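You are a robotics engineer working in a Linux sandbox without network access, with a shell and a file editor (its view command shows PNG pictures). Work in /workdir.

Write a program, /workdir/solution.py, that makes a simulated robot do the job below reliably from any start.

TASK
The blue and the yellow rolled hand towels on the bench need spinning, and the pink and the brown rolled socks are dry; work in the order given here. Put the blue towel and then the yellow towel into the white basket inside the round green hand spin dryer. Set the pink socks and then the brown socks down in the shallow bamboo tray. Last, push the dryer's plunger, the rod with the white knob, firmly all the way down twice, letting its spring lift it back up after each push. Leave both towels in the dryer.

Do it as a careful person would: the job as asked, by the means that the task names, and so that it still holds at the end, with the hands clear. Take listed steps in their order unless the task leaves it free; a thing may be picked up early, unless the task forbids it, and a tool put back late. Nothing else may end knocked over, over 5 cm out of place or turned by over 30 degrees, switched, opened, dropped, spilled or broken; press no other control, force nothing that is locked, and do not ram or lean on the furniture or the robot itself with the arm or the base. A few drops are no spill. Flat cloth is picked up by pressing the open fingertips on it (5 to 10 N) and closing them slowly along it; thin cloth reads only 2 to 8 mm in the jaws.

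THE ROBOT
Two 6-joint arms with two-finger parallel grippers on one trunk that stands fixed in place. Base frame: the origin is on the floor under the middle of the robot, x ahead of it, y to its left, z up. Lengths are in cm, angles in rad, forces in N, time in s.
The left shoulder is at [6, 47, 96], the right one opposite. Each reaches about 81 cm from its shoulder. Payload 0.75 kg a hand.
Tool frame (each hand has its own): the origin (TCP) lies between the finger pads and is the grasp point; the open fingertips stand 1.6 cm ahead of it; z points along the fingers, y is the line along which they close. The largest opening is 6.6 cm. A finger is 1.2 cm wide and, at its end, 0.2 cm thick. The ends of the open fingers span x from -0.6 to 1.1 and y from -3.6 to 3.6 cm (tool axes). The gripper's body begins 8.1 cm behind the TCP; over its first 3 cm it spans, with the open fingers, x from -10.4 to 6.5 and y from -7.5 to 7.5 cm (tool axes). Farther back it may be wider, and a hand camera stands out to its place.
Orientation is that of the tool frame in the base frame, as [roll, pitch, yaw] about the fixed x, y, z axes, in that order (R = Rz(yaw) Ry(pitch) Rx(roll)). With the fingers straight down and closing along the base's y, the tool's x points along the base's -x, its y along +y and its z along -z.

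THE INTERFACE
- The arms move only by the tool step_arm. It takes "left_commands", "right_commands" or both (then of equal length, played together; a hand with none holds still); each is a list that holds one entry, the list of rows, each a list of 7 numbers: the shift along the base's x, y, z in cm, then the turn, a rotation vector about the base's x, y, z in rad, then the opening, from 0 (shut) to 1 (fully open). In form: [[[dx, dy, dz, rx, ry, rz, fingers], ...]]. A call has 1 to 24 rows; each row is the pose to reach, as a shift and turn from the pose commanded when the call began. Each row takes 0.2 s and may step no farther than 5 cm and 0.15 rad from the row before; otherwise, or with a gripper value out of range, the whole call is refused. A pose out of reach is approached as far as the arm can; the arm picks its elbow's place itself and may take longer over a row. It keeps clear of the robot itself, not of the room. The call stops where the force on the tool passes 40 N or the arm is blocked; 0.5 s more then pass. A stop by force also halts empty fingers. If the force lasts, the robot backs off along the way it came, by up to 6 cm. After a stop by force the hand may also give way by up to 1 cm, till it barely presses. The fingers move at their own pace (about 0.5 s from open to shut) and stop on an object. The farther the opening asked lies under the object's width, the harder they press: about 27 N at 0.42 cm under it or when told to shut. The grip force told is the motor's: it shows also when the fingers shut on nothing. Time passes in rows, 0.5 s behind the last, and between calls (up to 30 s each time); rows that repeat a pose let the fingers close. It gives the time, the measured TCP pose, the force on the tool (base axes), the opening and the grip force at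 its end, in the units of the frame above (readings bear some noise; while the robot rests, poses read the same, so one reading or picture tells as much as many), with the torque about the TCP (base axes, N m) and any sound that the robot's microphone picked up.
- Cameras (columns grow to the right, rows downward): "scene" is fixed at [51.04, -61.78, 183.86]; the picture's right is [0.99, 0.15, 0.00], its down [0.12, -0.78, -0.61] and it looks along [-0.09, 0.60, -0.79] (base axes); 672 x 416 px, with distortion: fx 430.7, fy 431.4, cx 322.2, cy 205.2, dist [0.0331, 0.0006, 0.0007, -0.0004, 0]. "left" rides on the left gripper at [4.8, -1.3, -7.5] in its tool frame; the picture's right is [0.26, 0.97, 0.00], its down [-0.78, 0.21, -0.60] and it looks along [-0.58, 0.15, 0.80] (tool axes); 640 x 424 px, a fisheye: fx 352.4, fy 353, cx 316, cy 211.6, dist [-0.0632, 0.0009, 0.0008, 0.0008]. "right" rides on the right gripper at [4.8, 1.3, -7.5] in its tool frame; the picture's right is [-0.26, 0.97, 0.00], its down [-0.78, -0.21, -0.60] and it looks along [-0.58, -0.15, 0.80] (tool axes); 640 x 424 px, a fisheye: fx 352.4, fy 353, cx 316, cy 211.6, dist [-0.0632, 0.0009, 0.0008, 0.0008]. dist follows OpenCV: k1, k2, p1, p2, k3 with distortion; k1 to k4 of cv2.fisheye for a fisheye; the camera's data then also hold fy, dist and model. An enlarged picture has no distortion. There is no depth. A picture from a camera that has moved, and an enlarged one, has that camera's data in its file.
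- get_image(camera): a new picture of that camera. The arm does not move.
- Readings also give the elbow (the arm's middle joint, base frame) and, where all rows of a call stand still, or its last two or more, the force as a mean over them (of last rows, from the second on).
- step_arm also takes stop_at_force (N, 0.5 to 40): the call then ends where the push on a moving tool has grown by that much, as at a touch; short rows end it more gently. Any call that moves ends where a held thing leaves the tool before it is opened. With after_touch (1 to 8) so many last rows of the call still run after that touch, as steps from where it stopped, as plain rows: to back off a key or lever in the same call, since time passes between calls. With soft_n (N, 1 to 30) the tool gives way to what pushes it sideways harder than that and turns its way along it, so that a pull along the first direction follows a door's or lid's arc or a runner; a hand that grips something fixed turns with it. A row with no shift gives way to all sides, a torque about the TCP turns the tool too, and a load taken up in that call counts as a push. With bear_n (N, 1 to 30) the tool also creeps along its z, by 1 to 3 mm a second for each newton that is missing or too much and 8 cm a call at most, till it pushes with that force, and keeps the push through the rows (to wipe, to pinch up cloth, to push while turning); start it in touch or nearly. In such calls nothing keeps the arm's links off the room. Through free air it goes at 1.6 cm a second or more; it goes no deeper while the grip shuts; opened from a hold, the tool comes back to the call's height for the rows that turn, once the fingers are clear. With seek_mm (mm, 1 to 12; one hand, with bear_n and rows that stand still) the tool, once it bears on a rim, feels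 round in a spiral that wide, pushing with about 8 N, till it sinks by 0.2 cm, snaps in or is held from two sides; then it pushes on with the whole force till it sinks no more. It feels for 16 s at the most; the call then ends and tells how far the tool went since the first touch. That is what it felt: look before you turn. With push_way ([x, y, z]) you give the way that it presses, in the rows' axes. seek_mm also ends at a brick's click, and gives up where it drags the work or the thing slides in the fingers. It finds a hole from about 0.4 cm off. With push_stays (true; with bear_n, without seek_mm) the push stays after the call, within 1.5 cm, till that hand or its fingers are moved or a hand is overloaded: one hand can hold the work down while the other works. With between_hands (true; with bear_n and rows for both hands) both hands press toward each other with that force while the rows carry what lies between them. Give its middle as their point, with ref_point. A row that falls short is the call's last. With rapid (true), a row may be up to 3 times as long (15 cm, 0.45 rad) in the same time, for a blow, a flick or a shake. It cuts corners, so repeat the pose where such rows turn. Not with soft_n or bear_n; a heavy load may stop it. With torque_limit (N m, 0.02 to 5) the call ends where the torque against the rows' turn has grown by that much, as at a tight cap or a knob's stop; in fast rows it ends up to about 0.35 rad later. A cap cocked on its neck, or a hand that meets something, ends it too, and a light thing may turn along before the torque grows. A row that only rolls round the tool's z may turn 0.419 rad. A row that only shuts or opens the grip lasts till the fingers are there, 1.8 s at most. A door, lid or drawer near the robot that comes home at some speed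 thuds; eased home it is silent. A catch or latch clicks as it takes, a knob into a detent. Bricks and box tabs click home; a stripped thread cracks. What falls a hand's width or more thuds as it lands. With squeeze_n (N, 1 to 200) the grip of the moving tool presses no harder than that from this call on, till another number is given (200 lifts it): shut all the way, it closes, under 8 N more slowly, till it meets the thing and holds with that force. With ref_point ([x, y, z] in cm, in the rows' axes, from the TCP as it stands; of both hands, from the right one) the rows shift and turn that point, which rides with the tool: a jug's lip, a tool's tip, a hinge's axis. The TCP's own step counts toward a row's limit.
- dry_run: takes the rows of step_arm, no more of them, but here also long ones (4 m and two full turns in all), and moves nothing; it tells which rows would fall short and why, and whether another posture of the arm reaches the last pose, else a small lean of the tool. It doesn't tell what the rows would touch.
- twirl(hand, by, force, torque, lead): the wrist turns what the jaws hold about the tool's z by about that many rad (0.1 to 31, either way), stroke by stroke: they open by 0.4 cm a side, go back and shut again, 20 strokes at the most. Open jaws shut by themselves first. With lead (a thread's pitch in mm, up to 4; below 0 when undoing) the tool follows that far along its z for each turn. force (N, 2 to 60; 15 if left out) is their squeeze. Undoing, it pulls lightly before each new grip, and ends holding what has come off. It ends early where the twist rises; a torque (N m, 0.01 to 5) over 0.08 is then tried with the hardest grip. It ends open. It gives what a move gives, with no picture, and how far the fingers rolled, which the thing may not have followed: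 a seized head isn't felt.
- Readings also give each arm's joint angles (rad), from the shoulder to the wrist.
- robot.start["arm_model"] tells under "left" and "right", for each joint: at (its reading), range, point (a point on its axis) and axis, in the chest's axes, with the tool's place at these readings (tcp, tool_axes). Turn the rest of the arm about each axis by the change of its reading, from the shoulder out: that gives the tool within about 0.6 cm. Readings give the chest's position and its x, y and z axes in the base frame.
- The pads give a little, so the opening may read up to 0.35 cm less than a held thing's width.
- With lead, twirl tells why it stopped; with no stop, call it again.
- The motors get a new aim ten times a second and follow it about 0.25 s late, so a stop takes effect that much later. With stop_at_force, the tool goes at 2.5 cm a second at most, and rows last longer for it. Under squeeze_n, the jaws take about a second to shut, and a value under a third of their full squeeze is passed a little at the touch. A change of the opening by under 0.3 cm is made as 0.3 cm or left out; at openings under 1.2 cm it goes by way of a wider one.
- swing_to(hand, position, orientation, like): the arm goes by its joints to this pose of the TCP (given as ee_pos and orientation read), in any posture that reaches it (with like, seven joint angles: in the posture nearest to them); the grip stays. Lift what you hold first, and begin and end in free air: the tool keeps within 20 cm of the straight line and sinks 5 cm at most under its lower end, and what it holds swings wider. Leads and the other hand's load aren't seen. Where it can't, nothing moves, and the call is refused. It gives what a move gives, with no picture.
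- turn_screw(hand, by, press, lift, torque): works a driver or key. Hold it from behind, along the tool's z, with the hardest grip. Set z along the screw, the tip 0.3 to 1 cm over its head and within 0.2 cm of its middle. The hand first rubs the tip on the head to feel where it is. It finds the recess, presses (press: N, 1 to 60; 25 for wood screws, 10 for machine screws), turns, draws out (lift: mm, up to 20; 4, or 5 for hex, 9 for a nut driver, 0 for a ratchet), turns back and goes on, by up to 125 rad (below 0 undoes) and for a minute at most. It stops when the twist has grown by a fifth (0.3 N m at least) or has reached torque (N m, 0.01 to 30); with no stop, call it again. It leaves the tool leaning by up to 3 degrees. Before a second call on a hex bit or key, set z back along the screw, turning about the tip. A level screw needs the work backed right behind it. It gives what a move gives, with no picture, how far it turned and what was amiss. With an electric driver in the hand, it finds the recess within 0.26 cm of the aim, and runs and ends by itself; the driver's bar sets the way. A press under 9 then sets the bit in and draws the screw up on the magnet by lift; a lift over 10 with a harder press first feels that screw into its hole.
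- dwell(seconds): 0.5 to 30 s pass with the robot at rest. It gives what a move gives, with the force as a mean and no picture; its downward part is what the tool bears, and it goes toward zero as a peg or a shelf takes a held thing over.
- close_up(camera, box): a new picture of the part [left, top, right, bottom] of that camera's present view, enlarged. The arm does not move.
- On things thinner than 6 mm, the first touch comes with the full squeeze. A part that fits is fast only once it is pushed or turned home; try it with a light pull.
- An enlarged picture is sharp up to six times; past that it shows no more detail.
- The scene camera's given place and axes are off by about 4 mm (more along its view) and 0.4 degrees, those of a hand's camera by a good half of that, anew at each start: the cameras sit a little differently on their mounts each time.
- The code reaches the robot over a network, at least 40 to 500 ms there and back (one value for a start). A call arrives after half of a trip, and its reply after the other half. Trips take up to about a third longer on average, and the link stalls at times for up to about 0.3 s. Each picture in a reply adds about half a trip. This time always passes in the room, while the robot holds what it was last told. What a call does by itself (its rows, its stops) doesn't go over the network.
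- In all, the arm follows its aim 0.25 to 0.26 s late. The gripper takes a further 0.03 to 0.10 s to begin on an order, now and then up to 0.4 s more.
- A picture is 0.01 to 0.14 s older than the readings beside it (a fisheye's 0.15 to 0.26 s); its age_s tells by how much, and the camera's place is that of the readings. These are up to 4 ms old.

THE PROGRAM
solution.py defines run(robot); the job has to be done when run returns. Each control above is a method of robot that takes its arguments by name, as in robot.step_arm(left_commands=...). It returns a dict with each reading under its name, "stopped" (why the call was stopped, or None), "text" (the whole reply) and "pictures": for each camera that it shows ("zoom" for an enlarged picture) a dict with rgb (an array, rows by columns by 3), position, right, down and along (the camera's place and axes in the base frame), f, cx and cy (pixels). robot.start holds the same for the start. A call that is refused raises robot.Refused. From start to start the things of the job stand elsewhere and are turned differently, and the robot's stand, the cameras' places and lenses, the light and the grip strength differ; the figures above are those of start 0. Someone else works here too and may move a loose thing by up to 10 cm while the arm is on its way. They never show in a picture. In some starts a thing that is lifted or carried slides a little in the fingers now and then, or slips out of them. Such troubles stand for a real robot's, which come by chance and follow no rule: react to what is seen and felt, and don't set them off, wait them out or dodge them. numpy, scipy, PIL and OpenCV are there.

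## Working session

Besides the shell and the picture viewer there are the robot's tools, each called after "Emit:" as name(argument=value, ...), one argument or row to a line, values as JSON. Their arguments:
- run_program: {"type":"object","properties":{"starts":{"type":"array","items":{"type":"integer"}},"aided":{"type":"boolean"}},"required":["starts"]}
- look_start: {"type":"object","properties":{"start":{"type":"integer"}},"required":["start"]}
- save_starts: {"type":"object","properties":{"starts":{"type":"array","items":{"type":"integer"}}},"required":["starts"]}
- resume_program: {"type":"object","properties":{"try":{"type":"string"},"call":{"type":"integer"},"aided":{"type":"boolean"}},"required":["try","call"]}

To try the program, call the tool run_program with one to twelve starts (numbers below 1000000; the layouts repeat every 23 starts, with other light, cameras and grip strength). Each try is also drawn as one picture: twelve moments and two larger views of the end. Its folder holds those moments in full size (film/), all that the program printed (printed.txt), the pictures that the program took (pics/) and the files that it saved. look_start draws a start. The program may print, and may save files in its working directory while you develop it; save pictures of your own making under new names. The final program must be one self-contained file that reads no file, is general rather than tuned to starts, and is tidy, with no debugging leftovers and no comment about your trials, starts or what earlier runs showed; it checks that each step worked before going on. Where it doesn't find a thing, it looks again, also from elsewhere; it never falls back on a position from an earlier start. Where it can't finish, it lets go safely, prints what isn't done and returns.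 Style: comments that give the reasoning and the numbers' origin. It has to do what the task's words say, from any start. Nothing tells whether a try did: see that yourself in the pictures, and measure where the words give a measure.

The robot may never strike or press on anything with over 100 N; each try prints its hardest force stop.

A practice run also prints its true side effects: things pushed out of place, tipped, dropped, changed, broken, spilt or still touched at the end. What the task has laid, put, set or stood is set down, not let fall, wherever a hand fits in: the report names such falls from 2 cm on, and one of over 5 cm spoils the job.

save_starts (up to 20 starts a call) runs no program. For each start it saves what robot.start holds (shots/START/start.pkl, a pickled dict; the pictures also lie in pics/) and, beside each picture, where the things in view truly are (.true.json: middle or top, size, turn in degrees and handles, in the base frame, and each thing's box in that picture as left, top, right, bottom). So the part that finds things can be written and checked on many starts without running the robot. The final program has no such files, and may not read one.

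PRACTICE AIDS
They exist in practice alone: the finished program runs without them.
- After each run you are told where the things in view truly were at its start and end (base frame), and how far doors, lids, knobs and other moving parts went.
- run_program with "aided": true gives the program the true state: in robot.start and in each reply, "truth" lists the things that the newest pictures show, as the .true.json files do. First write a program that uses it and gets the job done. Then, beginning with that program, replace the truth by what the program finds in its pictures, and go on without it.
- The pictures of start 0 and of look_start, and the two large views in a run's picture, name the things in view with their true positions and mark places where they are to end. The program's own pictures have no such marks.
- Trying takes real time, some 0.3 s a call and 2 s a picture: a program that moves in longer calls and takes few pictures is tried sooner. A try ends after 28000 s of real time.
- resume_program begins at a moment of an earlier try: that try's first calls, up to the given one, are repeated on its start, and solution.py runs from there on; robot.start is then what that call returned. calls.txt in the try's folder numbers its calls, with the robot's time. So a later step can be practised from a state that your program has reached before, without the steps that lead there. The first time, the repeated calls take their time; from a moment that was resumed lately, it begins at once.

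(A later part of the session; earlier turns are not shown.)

Emit:
run_program(
  starts=[312,313,314,315,316,317,318,319,320,321,322,323],
  aided=false,
)

```text
start 312: the program ran to its end; ended at 319 s after 154 calls; force stops 0; side effects: none; picture: runs/042_start312/film.png
truly, at the start (base frame, cm): rolled hand towel middle [44.5, 16.2, 87.1], turned 59.0 degrees; hand spin dryer middle [40.5, -11.3, 95.0], turned -90.0 degrees; rolled hand towel middle [63.1, 15.9, 87.1], turned -145.0 degrees; rolled sock pair middle [30.4, 32.3, 87.7], turned 3.0 degrees; bamboo tray top [52.0, 35.0, 85.4], turned -90.0 degrees; rolled sock pair middle [32.6, 45.6, 87.7], turned -157.0 degrees; spinner plunger middle [40.5, -26.5, 105.5], slid to -0.0 (shut 0.0, open 7.0); wristwatch middle [40.0, -70.0, 85.5], turned 0.0 degrees; bamboo tray middle [52.0, 35.0, 85.9], turned -90.0 degrees; hand spinner basket middle [40.5, -10.0, 94.7], turned to -0.0 degrees (shut 0.0, open 360.0)
truly, at the end (base frame, cm): rolled hand towel middle [43.3, -5.2, 92.1]; hand spin dryer middle [40.5, -11.3, 95.0], turned -90.0 degrees; rolled hand towel middle [38.7, -15.0, 92.1]; rolled sock pair middle [52.0, 39.3, 88.3]; bamboo tray top [52.0, 35.0, 85.4], turned -90.0 degrees; rolled sock pair middle [52.7, 31.6, 88.3]; spinner plunger middle [40.5, -26.5, 105.5], slid to -0.0 (shut 0.0, open 7.0); wristwatch middle [40.0, -70.0, 85.5], turned 0.0 degrees; bamboo tray middle [52.0, 35.0, 85.9], turned -90.0 degrees; hand spinner basket middle [40.5, -10.0, 94.7], turned to 36615.9 degrees (shut 0.0, open 360.0)
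truly, parts that move: spinner plunger slides from 0 (shut) to 70 (open) mm: -0 at the start, -0 to 70 on the way, -0 at the end; hand spinner basket turns from 0 (shut) to 360 (open) degrees: -0 at the start, -8.8 to 36615.9 on the way, 36615.9 at the end; hot towel cabinet door turns from 0 (shut) to 100 (open) degrees: 0 at the start, 0 to 0 on the way, 0 at the end; hot towel cabinet switch turns from -10 (shut) to 10 (open) degrees: -10 at the start, -10 to -10 on the way, -10 at the end; ultrasonic cleaner start button slides from 0 (shut) to 3 (open) mm: -0 at the start, -0 to -0 on the way, -0 at the end; ultrasonic cleaner lid turns from 0 (shut) to 105 (open) degrees: -0 at the start, -0 to -0 on the way, -0 at the end
Done.

start 313: the program ran to its end; ended at 242 s after 118 calls; force stops 0; side effects: none; picture: runs/042_start313/film.png
truly, at the start (base frame, cm): rolled hand towel middle [37.7, -11.0, 87.1], turned -55.0 degrees; hand spin dryer middle [45.5, -36.3, 95.0], turned -90.0 degrees; rolled hand towel middle [54.5, -7.7, 87.1], turned 93.0 degrees; rolled sock pair middle [37.5, 4.7, 87.7], turned -62.0 degrees; bamboo tray top [57.0, 10.0, 85.4], turned -90.0 degrees; rolled sock pair middle [42.7, 17.3, 87.7], turned 162.0 degrees; spinner plunger middle [45.5, -51.5, 105.5], slid to -0.0 (shut 0.0, open 7.0); hand spinner basket middle [45.5, -35.0, 94.7], turned to -0.0 degrees (shut 0.0, open 360.0)
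truly, at the end (base frame, cm): rolled hand towel middle [50.3, -36.1, 92.1]; hand spin dryer middle [45.5, -36.3, 95.0], turned -90.0 degrees; rolled hand towel middle [40.3, -35.0, 92.1]; rolled sock pair middle [57.9, 6.0, 88.3]; rolled sock pair middle [57.1, 13.1, 88.3]; spinner plunger middle [45.5, -51.5, 105.5], slid to -0.0 (shut 0.0, open 7.0); hand spinner basket middle [45.5, -35.0, 94.7], turned to 38552.1 degrees (shut 0.0, open 360.0)
truly, parts that move: spinner plunger slides from 0 (shut) to 70 (open) mm: -0 at the start, -0 to 70 on the way, -0 at the end; hand spinner basket turns from 0 (shut) to 360 (open) degrees: -0 at the start, -0.1 to 38552.1 on the way, 38552.1 at the end; ultrasonic cleaner start button slides from 0 (shut) to 3 (open) mm: -0 at the start, -0 to -0 on the way, -0 at the end; hot towel cabinet switch turns from -10 (shut) to 10 (open) degrees: -10 at the start, -10 to -10 on the way, -10 at the end; hot towel cabinet door turns from 0 (shut) to 100 (open) degrees: 0 at the start, 0 to 0 on the way, 0 at the end
Done.

start 314: the program ran to its end; ended at 213 s after 116 calls; force stops 0; side effects: none; picture: runs/042_start314/film.png
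truly, at the start (base frame, cm): rolled hand towel middle [43.2, -9.5, 87.1], turned -116.0 degrees; hand spin dryer middle [40.5, -36.3, 95.0], turned -90.0 degrees; rolled hand towel middle [58.0, -7.1, 87.1], turned -103.0 degrees; rolled sock pair middle [37.0, 11.2, 87.7], turned -156.0 degrees; bamboo tray top [52.0, 10.0, 85.4], turned -90.0 degrees; rolled sock pair middle [43.0, 25.8, 87.7], turned -88.0 degrees; spinner plunger middle [40.5, -51.5, 105.5], slid to -0.0 (shut 0.0, open 7.0); hand spinner basket middle [40.5, -35.0, 94.7], turned to -0.0 degrees (shut 0.0, open 360.0)
truly, at the end (base frame, cm): rolled hand towel middle [36.4, -31.7, 92.1]; hand spin dryer middle [40.5, -36.3, 95.0], turned -90.0 degrees; rolled hand towel middle [45.7, -37.3, 92.1]; rolled sock pair middle [53.1, 13.0, 88.3]; bamboo tray top [52.0, 10.0, 85.4], turned -90.0 degrees; rolled sock pair middle [52.9, 5.7, 88.3]; spinner plunger middle [40.5, -51.5, 105.5], slid to -0.0 (shut 0.0, open 7.0); hand spinner basket middle [40.5, -35.0, 94.7], turned to 34806.1 degrees (shut 0.0, open 360.0)
truly, parts that move: spinner plunger slides from 0 (shut) to 70 (open) mm: -0 at the start, -0 to 70 on the way, -0 at the end; hand spinner basket turns from 0 (shut) to 360 (open) degrees: -0 at the start, -0 to 34806.1 on the way, 34806.1 at the end; hot towel cabinet switch turns from -10 (shut) to 10 (open) degrees: -10 at the start, -10 to -10 on the way, -10 at the end; hot towel cabinet door turns from 0 (shut) to 100 (open) degrees: 0 at the start, 0 to 0 on the way, 0 at the end; ultrasonic cleaner start button slides from 0 (shut) to 3 (open) mm: -0 at the start, -0 to -0 on the way, -0 at the end; ultrasonic cleaner lid turns from 0 (shut) to 105 (open) degrees: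 -0 at the start, -0 to -0 on the way, -0 at the end
Done.

start 315: the program ran to its end; ended at 270 s after 150 calls; force stops 0; side effects: none; picture: runs/042_start315/film.png
truly, at the start (base frame, cm): rolled hand towel middle [44.2, 11.7, 87.1], turned -3.0 degrees; hand spin dryer middle [55.5, -16.3, 95.0], turned -90.0 degrees; rolled hand towel middle [62.5, 11.0, 87.1], turned -88.0 degrees; rolled sock pair middle [51.5, 28.7, 87.7], turned 66.0 degrees; bamboo tray top [67.0, 30.0, 85.4], turned -90.0 degrees; rolled sock pair middle [47.0, 39.5, 87.7], turned -172.0 degrees; spinner plunger middle [55.5, -31.5, 105.5], slid to -0.0 (shut 0.0, open 7.0)
truly, at the end (base frame, cm): rolled hand towel middle [59.9, -12.2, 92.1]; hand spin dryer middle [55.5, -16.3, 95.0], turned -90.0 degrees; rolled hand towel middle [50.2, -13.0, 92.1]; rolled sock pair middle [66.9, 34.9, 88.3]; bamboo tray top [67.0, 30.0, 85.4], turned -90.0 degrees; rolled sock pair middle [65.8, 26.6, 88.3]; spinner plunger middle [55.5, -31.5, 105.5], slid to -0.0 (shut 0.0, open 7.0)
truly, parts that move: spinner plunger slides from 0 (shut) to 70 (open) mm: -0 at the start, -0 to 70 on the way, -0 at the end; hand spinner basket turns from 0 (shut) to 360 (open) degrees: -0 at the start, -5.9 to 39344.9 on the way, 39344.9 at the end; ultrasonic cleaner start button slides from 0 (shut) to 3 (open) mm: -0 at the start, -0 to -0 on the way, -0 at the end; hot towel cabinet door turns from 0 (shut) to 100 (open) degrees: 0 at the start, 0 to 0 on the way, 0 at the end; hot towel cabinet switch turns from -10 (shut) to 10 (open) degrees: -10 at the start, -10 to -10 on the way, -10 at the end
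deliver yellow: the yellow roll isn't in the fingers
Done.

start 316: the program ran to its end; ended at 329 s after 163 calls; force stops 0; side effects: none; picture: runs/042_start316/film.png
truly, at the start (base frame, cm): rolled hand towel middle [55.4, 16.7, 87.1], turned -81.0 degrees; hand spin dryer middle [52.8, -14.7, 95.0], turned -86.0 degrees; rolled hand towel middle [71.7, 24.8, 87.1], turned 107.0 degrees; rolled sock pair middle [57.4, 25.3, 87.7], turned -86.0 degrees; bamboo tray top [67.0, 40.0, 85.4], turned -90.0 degrees; rolled sock pair middle [48.0, 42.1, 87.7], turned 136.0 degrees; spinner plunger middle [54.0, -29.8, 105.5], slid to -0.0 (shut 0.0, open 7.0); wristwatch middle [55.0, -65.0, 85.5], turned 0.0 degrees
truly, at the end (base frame, cm): rolled hand towel middle [55.8, -8.7, 92.1]; hand spin dryer middle [52.8, -14.7, 95.0], turned -85.0 degrees; rolled hand towel middle [47.8, -15.5, 92.1]; rolled sock pair middle [67.2, 35.9, 88.3]; bamboo tray top [67.0, 40.0, 85.4], turned -90.0 degrees; rolled sock pair middle [67.6, 42.9, 88.3]; spinner plunger middle [54.0, -29.8, 105.5], slid to -0.0 (shut 0.0, open 7.0); wristwatch middle [55.0, -65.0, 85.5], turned 0.0 degrees
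truly, parts that move: spinner plunger slides from 0 (shut) to 70 (open) mm: -0 at the start, -0 to 70 on the way, -0 at the end; hand spinner basket turns from 0 (shut) to 360 (open) degrees: -0 at the start, -3 to 45287.9 on the way, 45287.9 at the end; hot towel cabinet switch turns from -10 (shut) to 10 (open) degrees: -10 at the start, -10 to -10 on the way, -10 at the end; hot towel cabinet door turns from 0 (shut) to 100 (open) degrees: 0 at the start, 0 to 0 on the way, 0 at the end; ultrasonic cleaner start button slides from 0 (shut) to 3 (open) mm: -0 at the start, -0 to -0 on the way, -0 at the end; ultrasonic cleaner lid turns from 0 (shut) to 105 (open) degrees: -0 at the start, -0 to -0 on the way, -0 at the end
deliver pink: the pink roll lies otherwise than planned
Done.

start 317: the program ran to its end; ended at 314 s after 144 calls; force stops 0; side effects: none; picture: runs/042_start317/film.png
truly, at the start (base frame, cm): rolled hand towel middle [38.7, 11.5, 87.1], turned -173.0 degrees; hand spin dryer middle [45.5, -16.3, 95.0], turned -90.0 degrees; rolled hand towel middle [49.6, 11.1, 87.1], turned -78.0 degrees; rolled sock pair middle [44.5, 26.4, 87.7], turned 7.0 degrees; bamboo tray top [57.0, 30.0, 85.4], turned -90.0 degrees; rolled sock pair middle [35.6, 38.0, 87.7], turned -17.0 degrees; spinner plunger middle [45.5, -31.5, 105.5], slid to -0.0 (shut 0.0, open 7.0); hand spinner basket middle [45.5, -15.0, 94.7], turned to -0.0 degrees (shut 0.0, open 360.0); bamboo tray middle [57.0, 30.0, 85.9], turned -90.0 degrees; wristwatch middle [45.0, -75.0, 85.5], turned 0.0 degrees
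truly, at the end (base frame, cm): rolled hand towel middle [43.2, -10.2, 92.1]; hand spin dryer middle [45.5, -16.3, 95.0], turned -90.0 degrees; rolled hand towel middle [45.7, -20.7, 92.1]; rolled sock pair middle [57.0, 33.5, 88.3]; bamboo tray top [57.0, 30.0, 85.4], turned -90.0 degrees; rolled sock pair middle [56.8, 26.4, 88.3]; spinner plunger middle [45.6, -31.5, 105.5], slid to -0.0 (shut 0.0, open 7.0); hand spinner basket middle [45.5, -15.0, 94.7], turned to 36576.7 degrees (shut 0.0, open 360.0); wristwatch middle [45.0, -75.0, 85.5], turned 0.0 degrees; bamboo tray middle [57.0, 30.0, 85.9], turned -90.0 degrees
truly, parts that move: spinner plunger slides from 0 (shut) to 70 (open) mm: -0 at the start, -0 to 70 on the way, -0 at the end; hand spinner basket turns from 0 (shut) to 360 (open) degrees: -0 at the start, -0 to 36576.7 on the way, 36576.7 at the end; ultrasonic cleaner start button slides from 0 (shut) to 3 (open) mm: -0 at the start, -0 to -0 on the way, -0 at the end; hot towel cabinet door turns from 0 (shut) to 100 (open) degrees: 0 at the start, 0 to 0 on the way, 0 at the end; hot towel cabinet switch turns from -10 (shut) to 10 (open) degrees: -10 at the start, -10 to -10 on the way, -10 at the end
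Done.

start 318: the program ran to its end; ended at 250 s after 134 calls; force stops 0; side effects: none; picture: runs/042_start318/film.png
truly, at the start (base frame, cm): rolled hand towel middle [44.1, 8.2, 87.1], turned -71.0 degrees; hand spin dryer middle [45.5, -16.3, 95.0], turned -90.0 degrees; rolled hand towel middle [60.8, 11.8, 87.1], turned -108.0 degrees; rolled sock pair middle [42.4, 21.0, 87.7], turned 140.0 degrees; bamboo tray top [57.0, 30.0, 85.4], turned -90.0 degrees; rolled sock pair middle [36.9, 41.3, 87.7], turned 109.0 degrees; spinner plunger middle [45.5, -31.5, 105.5], slid to -0.0 (shut 0.0, open 7.0); hand spinner basket middle [45.5, -15.0, 94.7], turned to -0.0 degrees (shut 0.0, open 360.0); bamboo tray middle [57.0, 30.0, 85.9], turned -90.0 degrees; wristwatch middle [45.0, -75.0, 85.5], turned 0.0 degrees
truly, at the end (base frame, cm): rolled hand towel middle [40.1, -16.2, 92.1]; hand spin dryer middle [45.5, -16.3, 95.0], turned -90.0 degrees; rolled hand towel middle [51.1, -14.1, 92.1]; rolled sock pair middle [57.3, 24.5, 88.3]; bamboo tray top [57.0, 30.0, 85.4], turned -90.0 degrees; rolled sock pair middle [57.3, 32.2, 88.3]; spinner plunger middle [45.5, -31.5, 105.5], slid to -0.0 (shut 0.0, open 7.0); hand spinner basket middle [45.5, -15.0, 94.7], turned to 36460.9 degrees (shut 0.0, open 360.0); wristwatch middle [45.0, -75.0, 85.5], turned 0.0 degrees; bamboo tray middle [57.0, 30.0, 85.9], turned -90.0 degrees
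truly, parts that move: spinner plunger slides from 0 (shut) to 70 (open) mm: -0 at the start, -0 to 70 on the way, -0 at the end; hand spinner basket turns from 0 (shut) to 360 (open) degrees: -0 at the start, -3.8 to 36460.9 on the way, 36460.9 at the end; hot towel cabinet switch turns from -10 (shut) to 10 (open) degrees: -10 at the start, -10 to -10 on the way, -10 at the end; ultrasonic cleaner start button slides from 0 (shut) to 3 (open) mm: -0 at the start, -0 to -0 on the way, -0 at the end; hot towel cabinet door turns from 0 (shut) to 100 (open) degrees: 0 at the start, 0 to 0 on the way, 0 at the end; ultrasonic cleaner lid turns from 0 (shut) to 105 (open) degrees: -0 at the start, -0 to -0 on the way, -0 at the end
Done.

start 319: the program ran to its end; ended at 265 s after 140 calls; force stops 0; side effects: none; picture: runs/042_start319/film.png
truly, at the start (base frame, cm): rolled hand towel middle [40.0, -13.0, 87.1], turned -90.0 degrees; hand spin dryer middle [43.4, -41.0, 95.0], turned 91.0 degrees; rolled hand towel middle [68.7, -14.6, 87.1], turned -2.0 degrees; rolled sock pair middle [37.7, -1.6, 87.7], turned 70.0 degrees; bamboo tray top [57.0, 10.0, 85.4], turned -90.0 degrees; rolled sock pair middle [44.8, 22.5, 87.7], turned -173.0 degrees; spinner plunger middle [43.2, -25.8, 105.5], slid to -0.0 (shut 0.0, open 7.0); hand spinner basket middle [43.4, -42.3, 94.7], turned to -0.0 degrees (shut 0.0, open 360.0)
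truly, at the end (base frame, cm): rolled hand towel middle [38.2, -43.1, 92.1]; hand spin dryer middle [43.4, -41.0, 95.0], turned 91.0 degrees; rolled hand towel middle [47.8, -39.0, 92.1]; rolled sock pair middle [57.8, 5.8, 88.3]; bamboo tray top [57.0, 10.0, 85.4], turned -90.0 degrees; rolled sock pair middle [57.9, 13.1, 88.3]; spinner plunger middle [43.2, -25.8, 105.5], slid to -0.0 (shut 0.0, open 7.0); hand spinner basket middle [43.4, -42.3, 94.7], turned to 38392.9 degrees (shut 0.0, open 360.0)
truly, parts that move: spinner plunger slides from 0 (shut) to 70 (open) mm: -0 at the start, -0 to 70 on the way, -0 at the end; hand spinner basket turns from 0 (shut) to 360 (open) degrees: -0 at the start, -1.1 to 38392.9 on the way, 38392.9 at the end; ultrasonic cleaner start button slides from 0 (shut) to 3 (open) mm: -0 at the start, -0 to -0 on the way, -0 at the end; hot towel cabinet switch turns from -10 (shut) to 10 (open) degrees: -10 at the start, -10 to -10 on the way, -10 at the end; hot towel cabinet door turns from 0 (shut) to 100 (open) degrees: 0 at the start, 0 to 0 on the way, 0 at the end; ultrasonic cleaner lid turns from 0 (shut) to 105 (open) degrees: -0 at the start, -0 to -0 on the way, -0 at the end
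Done.

start 320: the program ran to its end; ended at 208 s after 115 calls; force stops 0; side effects: none; picture: runs/042_start320/film.png
truly, at the start (base frame, cm): rolled hand towel middle [26.6, 24.7, 87.1], turned -99.0 degrees; hand spin dryer middle [32.2, -6.6, 95.0], turned 86.0 degrees; rolled hand towel middle [59.6, 17.0, 87.1], turned 107.0 degrees; rolled sock pair middle [26.5, 32.6, 87.7], turned 96.0 degrees; bamboo tray top [47.0, 40.0, 85.4], turned -90.0 degrees; rolled sock pair middle [33.1, 42.9, 87.7], turned -72.0 degrees; spinner plunger middle [33.1, 8.6, 105.5], slid to -0.0 (shut 0.0, open 7.0); wristwatch middle [35.0, -65.0, 85.5], turned 0.0 degrees; iron heat dial middle [56.0, -69.5, 92.9], turned to 0.0 degrees (shut 0.0, open 270.0); bamboo tray middle [47.0, 40.0, 85.9], turned -90.0 degrees; hand spinner basket middle [32.1, -7.9, 94.7], turned to -0.0 degrees (shut 0.0, open 360.0); iron middle [56.0, -68.0, 92.6], turned -90.0 degrees
truly, at the end (base frame, cm): rolled hand towel middle [27.2, -9.7, 92.1]; hand spin dryer middle [32.2, -6.6, 95.0], turned 86.0 degrees; rolled hand towel middle [36.6, -4.8, 92.1]; rolled sock pair middle [46.3, 43.2, 88.3]; bamboo tray top [47.0, 40.0, 85.4], turned -90.0 degrees; rolled sock pair middle [46.4, 36.3, 88.3]; spinner plunger middle [33.1, 8.6, 105.5], slid to -0.0 (shut 0.0, open 7.0); wristwatch middle [35.0, -65.0, 85.5], turned 0.0 degrees; iron heat dial middle [56.0, -69.5, 92.9], turned to 0.0 degrees (shut 0.0, open 270.0); bamboo tray middle [47.0, 40.0, 85.9], turned -90.0 degrees; iron middle [56.0, -68.0, 92.6], turned -90.0 degrees; hand spinner basket middle [32.1, -7.9, 94.7], turned to 41598.1 degrees (shut 0.0, open 360.0)
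truly, parts that move: spinner plunger slides from 0 (shut) to 70 (open) mm: -0 at the start, -0 to 70 on the way, -0 at the end; iron heat dial turns from 0 (shut) to 270 (open) degrees: 0 at the start, 0 to 0 on the way, 0 at the end; hand spinner basket turns from 0 (shut) to 360 (open) degrees: -0 at the start, -0 to 41598.1 on the way, 41598.1 at the end; hot towel cabinet door turns from 0 (shut) to 100 (open) degrees: 0 at the start, 0 to 0 on the way, 0 at the end; ultrasonic cleaner start button slides from 0 (shut) to 3 (open) mm: -0 at the start, -0 to -0 on the way, -0 at the end; hot towel cabinet switch turns from -10 (shut) to 10 (open) degrees: -10 at the start, -10 to -10 on the way, -10 at the end; ultrasonic cleaner lid turns from 0 (shut) to 105 (open) degrees: -0 at the start, -0 to -0 on the way, -0 at the end; hair drawer slides from 0 (shut) to 384 (open) mm: 0 at the start, 0 to 0 on the way, 0 at the end
Done.

start 321: the program ran to its end; ended at 317 s after 152 calls; force stops 0; side effects: none; picture: runs/042_start321/film.png
truly, at the start (base frame, cm): rolled hand towel middle [49.2, 5.1, 87.1], turned 5.0 degrees; hand spin dryer middle [50.5, -21.3, 95.0], turned -90.0 degrees; rolled hand towel middle [66.9, 10.1, 87.1], turned 90.0 degrees; rolled sock pair middle [43.5, 19.8, 87.7], turned -52.0 degrees; bamboo tray top [62.0, 25.0, 85.4], turned -90.0 degrees; rolled sock pair middle [47.2, 31.3, 87.7], turned -27.0 degrees; spinner plunger middle [50.5, -36.5, 105.5], slid to -0.0 (shut 0.0, open 7.0); hand spinner basket middle [50.5, -20.0, 94.7], turned to -0.0 degrees (shut 0.0, open 360.0)
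truly, at the end (base frame, cm): rolled hand towel middle [52.7, -24.7, 92.1]; hand spin dryer middle [50.5, -21.3, 95.0], turned -90.0 degrees; rolled hand towel middle [45.6, -18.0, 92.1]; rolled sock pair middle [61.8, 29.3, 88.3]; bamboo tray top [62.0, 25.0, 85.4], turned -90.0 degrees; rolled sock pair middle [61.5, 21.3, 88.3]; spinner plunger middle [50.5, -36.5, 105.5], slid to -0.0 (shut 0.0, open 7.0); hand spinner basket middle [50.5, -20.0, 94.7], turned to 39246.6 degrees (shut 0.0, open 360.0)
truly, parts that move: spinner plunger slides from 0 (shut) to 70 (open) mm: -0 at the start, -0 to 70 on the way, -0 at the end; hand spinner basket turns from 0 (shut) to 360 (open) degrees: -0 at the start, -0 to 39246.6 on the way, 39246.6 at the end; hot towel cabinet switch turns from -10 (shut) to 10 (open) degrees: -10 at the start, -10 to -10 on the way, -10 at the end; hot towel cabinet door turns from 0 (shut) to 100 (open) degrees: 0 at the start, 0 to 0 on the way, 0 at the end; ultrasonic cleaner start button slides from 0 (shut) to 3 (open) mm: -0 at the start, -0 to -0 on the way, -0 at the end; ultrasonic cleaner lid turns from 0 (shut) to 105 (open) degrees: -0 at the start, -0 to -0 on the way, -0 at the end
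deliver yellow: the yellow roll lies otherwise than planned
deliver pink: the pink roll is no longer there
Done.

start 322: the program ran to its end; ended at 281 s after 168 calls; force stops 0; side effects: none; picture: runs/042_start322/film.png
truly, at the start (base frame, cm): rolled hand towel middle [43.8, 12.2, 87.1], turned 3.0 degrees; hand spin dryer middle [55.5, -16.3, 95.0], turned -90.0 degrees; rolled hand towel middle [59.7, 10.9, 87.1], turned -126.0 degrees; rolled sock pair middle [53.3, 22.9, 87.7], turned -75.0 degrees; bamboo tray top [67.0, 30.0, 85.4], turned -90.0 degrees; rolled sock pair middle [52.7, 31.5, 87.7], turned -88.0 degrees; spinner plunger middle [55.5, -31.5, 105.5], slid to -0.0 (shut 0.0, open 7.0)
truly, at the end (base frame, cm): rolled hand towel middle [51.5, -11.3, 92.1]; hand spin dryer middle [55.5, -16.3, 95.0], turned -90.0 degrees; rolled hand towel middle [60.3, -17.1, 92.1]; rolled sock pair middle [68.2, 23.1, 88.3]; rolled sock pair middle [66.2, 30.0, 88.3]; spinner plunger middle [55.5, -31.5, 105.5], slid to -0.0 (shut 0.0, open 7.0)
truly, parts that move: spinner plunger slides from 0 (shut) to 70 (open) mm: -0 at the start, -0 to 70 on the way, -0 at the end; hand spinner basket turns from 0 (shut) to 360 (open) degrees: -0 at the start, -1.7 to 41265.5 on the way, 41265.5 at the end; ultrasonic cleaner start button slides from 0 (shut) to 3 (open) mm: -0 at the start, -0 to -0 on the way, -0 at the end; hot towel cabinet switch turns from -10 (shut) to 10 (open) degrees: -10 at the start, -10 to -10 on the way, -10 at the end; hot towel cabinet door turns from 0 (shut) to 100 (open) degrees: 0 at the start, 0 to 0 on the way, 0 at the end
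deliver yellow: the yellow roll lies otherwise than planned
Done.

start 323: the program ran to its end; ended at 267 s after 143 calls; force stops 0; side effects: none; picture: runs/042_start323/film.png
truly, at the start (base frame, cm): rolled hand towel middle [40.6, 5.3, 87.1], turned -159.0 degrees; hand spin dryer middle [50.5, -21.3, 95.0], turned -90.0 degrees; rolled hand towel middle [59.5, 10.5, 87.1], turned -88.0 degrees; rolled sock pair middle [48.7, 21.0, 87.7], turned -10.0 degrees; bamboo tray top [62.0, 25.0, 85.4], turned -90.0 degrees; rolled sock pair middle [43.2, 32.5, 87.7], turned -155.0 degrees; spinner plunger middle [50.5, -36.5, 105.5], slid to -0.0 (shut 0.0, open 7.0); hand spinner basket middle [50.5, -20.0, 94.7], turned to -0.0 degrees (shut 0.0, open 360.0)
truly, at the end (base frame, cm): rolled hand towel middle [50.2, -25.7, 92.1]; hand spin dryer middle [50.5, -21.3, 95.0], turned -90.0 degrees; rolled hand towel middle [54.7, -16.8, 92.1]; rolled sock pair middle [61.9, 20.2, 88.3]; rolled sock pair middle [61.7, 27.4, 88.3]; spinner plunger middle [50.5, -36.5, 105.5], slid to -0.0 (shut 0.0, open 7.0); hand spinner basket middle [50.5, -20.0, 94.7], turned to 38842.5 degrees (shut 0.0, open 360.0)
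truly, parts that move: spinner plunger slides from 0 (shut) to 70 (open) mm: -0 at the start, -0 to 70 on the way, -0 at the end; hand spinner basket turns from 0 (shut) to 360 (open) degrees: -0 at the start, -9.3 to 38842.5 on the way, 38842.5 at the end; ultrasonic cleaner start button slides from 0 (shut) to 3 (open) mm: -0 at the start, -0 to -0 on the way, -0 at the end; hot towel cabinet switch turns from -10 (shut) to 10 (open) degrees: -10 at the start, -10 to -10 on the way, -10 at the end; hot towel cabinet door turns from 0 (shut) to 100 (open) degrees: 0 at the start, 0 to 0 on the way, 0 at the end
Done.
```

```bash
cd /workdir; cmp solution.py dev/solution_run042.py && echo same; wc -l solution.py; ls runs | tail -15; ls runs/042_start315 runs/042_start315/pics runs/042_start315/film; cat runs/042_start315/printed.txt
```

```text
same
1841 solution.py
041_start281
041_start296
041_start304
042_start312
042_start313
042_start314
042_start315
042_start316
042_start317
042_start318
042_start319
042_start320
042_start321
042_start322
042_start323
runs/042_start315:
calls.txt
film
film.png
pics
printed.txt
solution.py

runs/042_start315/film:
00_0s.png
01_14s.png
02_34s.png
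03_50s.png
04_71s.png
05_95s.png
06_120s.png
07_148s.png
08_174s.png
09_206s.png
10_243s.png
11_270s.png

runs/042_start315/pics:
000_left.json
000_left.png
000_right.json
000_right.png
000_scene.json
000_scene.png
001_scene.json
001_scene.png
002_zoom.json
002_zoom.png
003_zoom.json
003_zoom.png
006_right.json
006_right.png
009_right.json
009_right.png
011_right.json
011_right.png
018_zoom.json
018_zoom.png
019_right.json
019_right.png
028_right.json
028_right.png
029_zoom.json
029_zoom.png
031_zoom.json
031_zoom.png
035_left.json
035_left.png
038_left.json
038_left.png
040_left.json
040_left.png
047_zoom.json
047_zoom.png
050_left.json
050_left.png
052_left.json
052_left.png
058_zoom.json
058_zoom.png
059_left.json
059_left.png
065_zoom.json
065_zoom.png
069_right.json
069_right.png
072_right.json
072_right.png
079_zoom.json
079_zoom.png
080_right.json
080_right.png
090_right.json
090_right.png
091_zoom.json
091_zoom.png
092_zoom.json
092_zoom.png
093_zoom.json
093_zoom.png
097_left.json
097_left.png
099_left.json
099_left.png
105_zoom.json
105_zoom.png
106_left.json
106_left.png
114_left.json
114_left.png
115_zoom.json
115_zoom.png
116_zoom.json
116_zoom.png
117_zoom.json
117_zoom.png
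119_left.json
119_left.png
122_left.json
122_left.png
128_zoom.json
128_zoom.png
129_left.json
129_left.png
136_left.json
136_left.png
137_zoom.json
137_zoom.png
138_zoom.json
138_zoom.png
141_right.json
141_right.png
159_right.json
159_right.png
176_right.json
176_right.png
177_zoom.json
177_zoom.png
179_right.json
179_right.png
deliver yellow: the yellow roll isn't in the fingers
Done.
```

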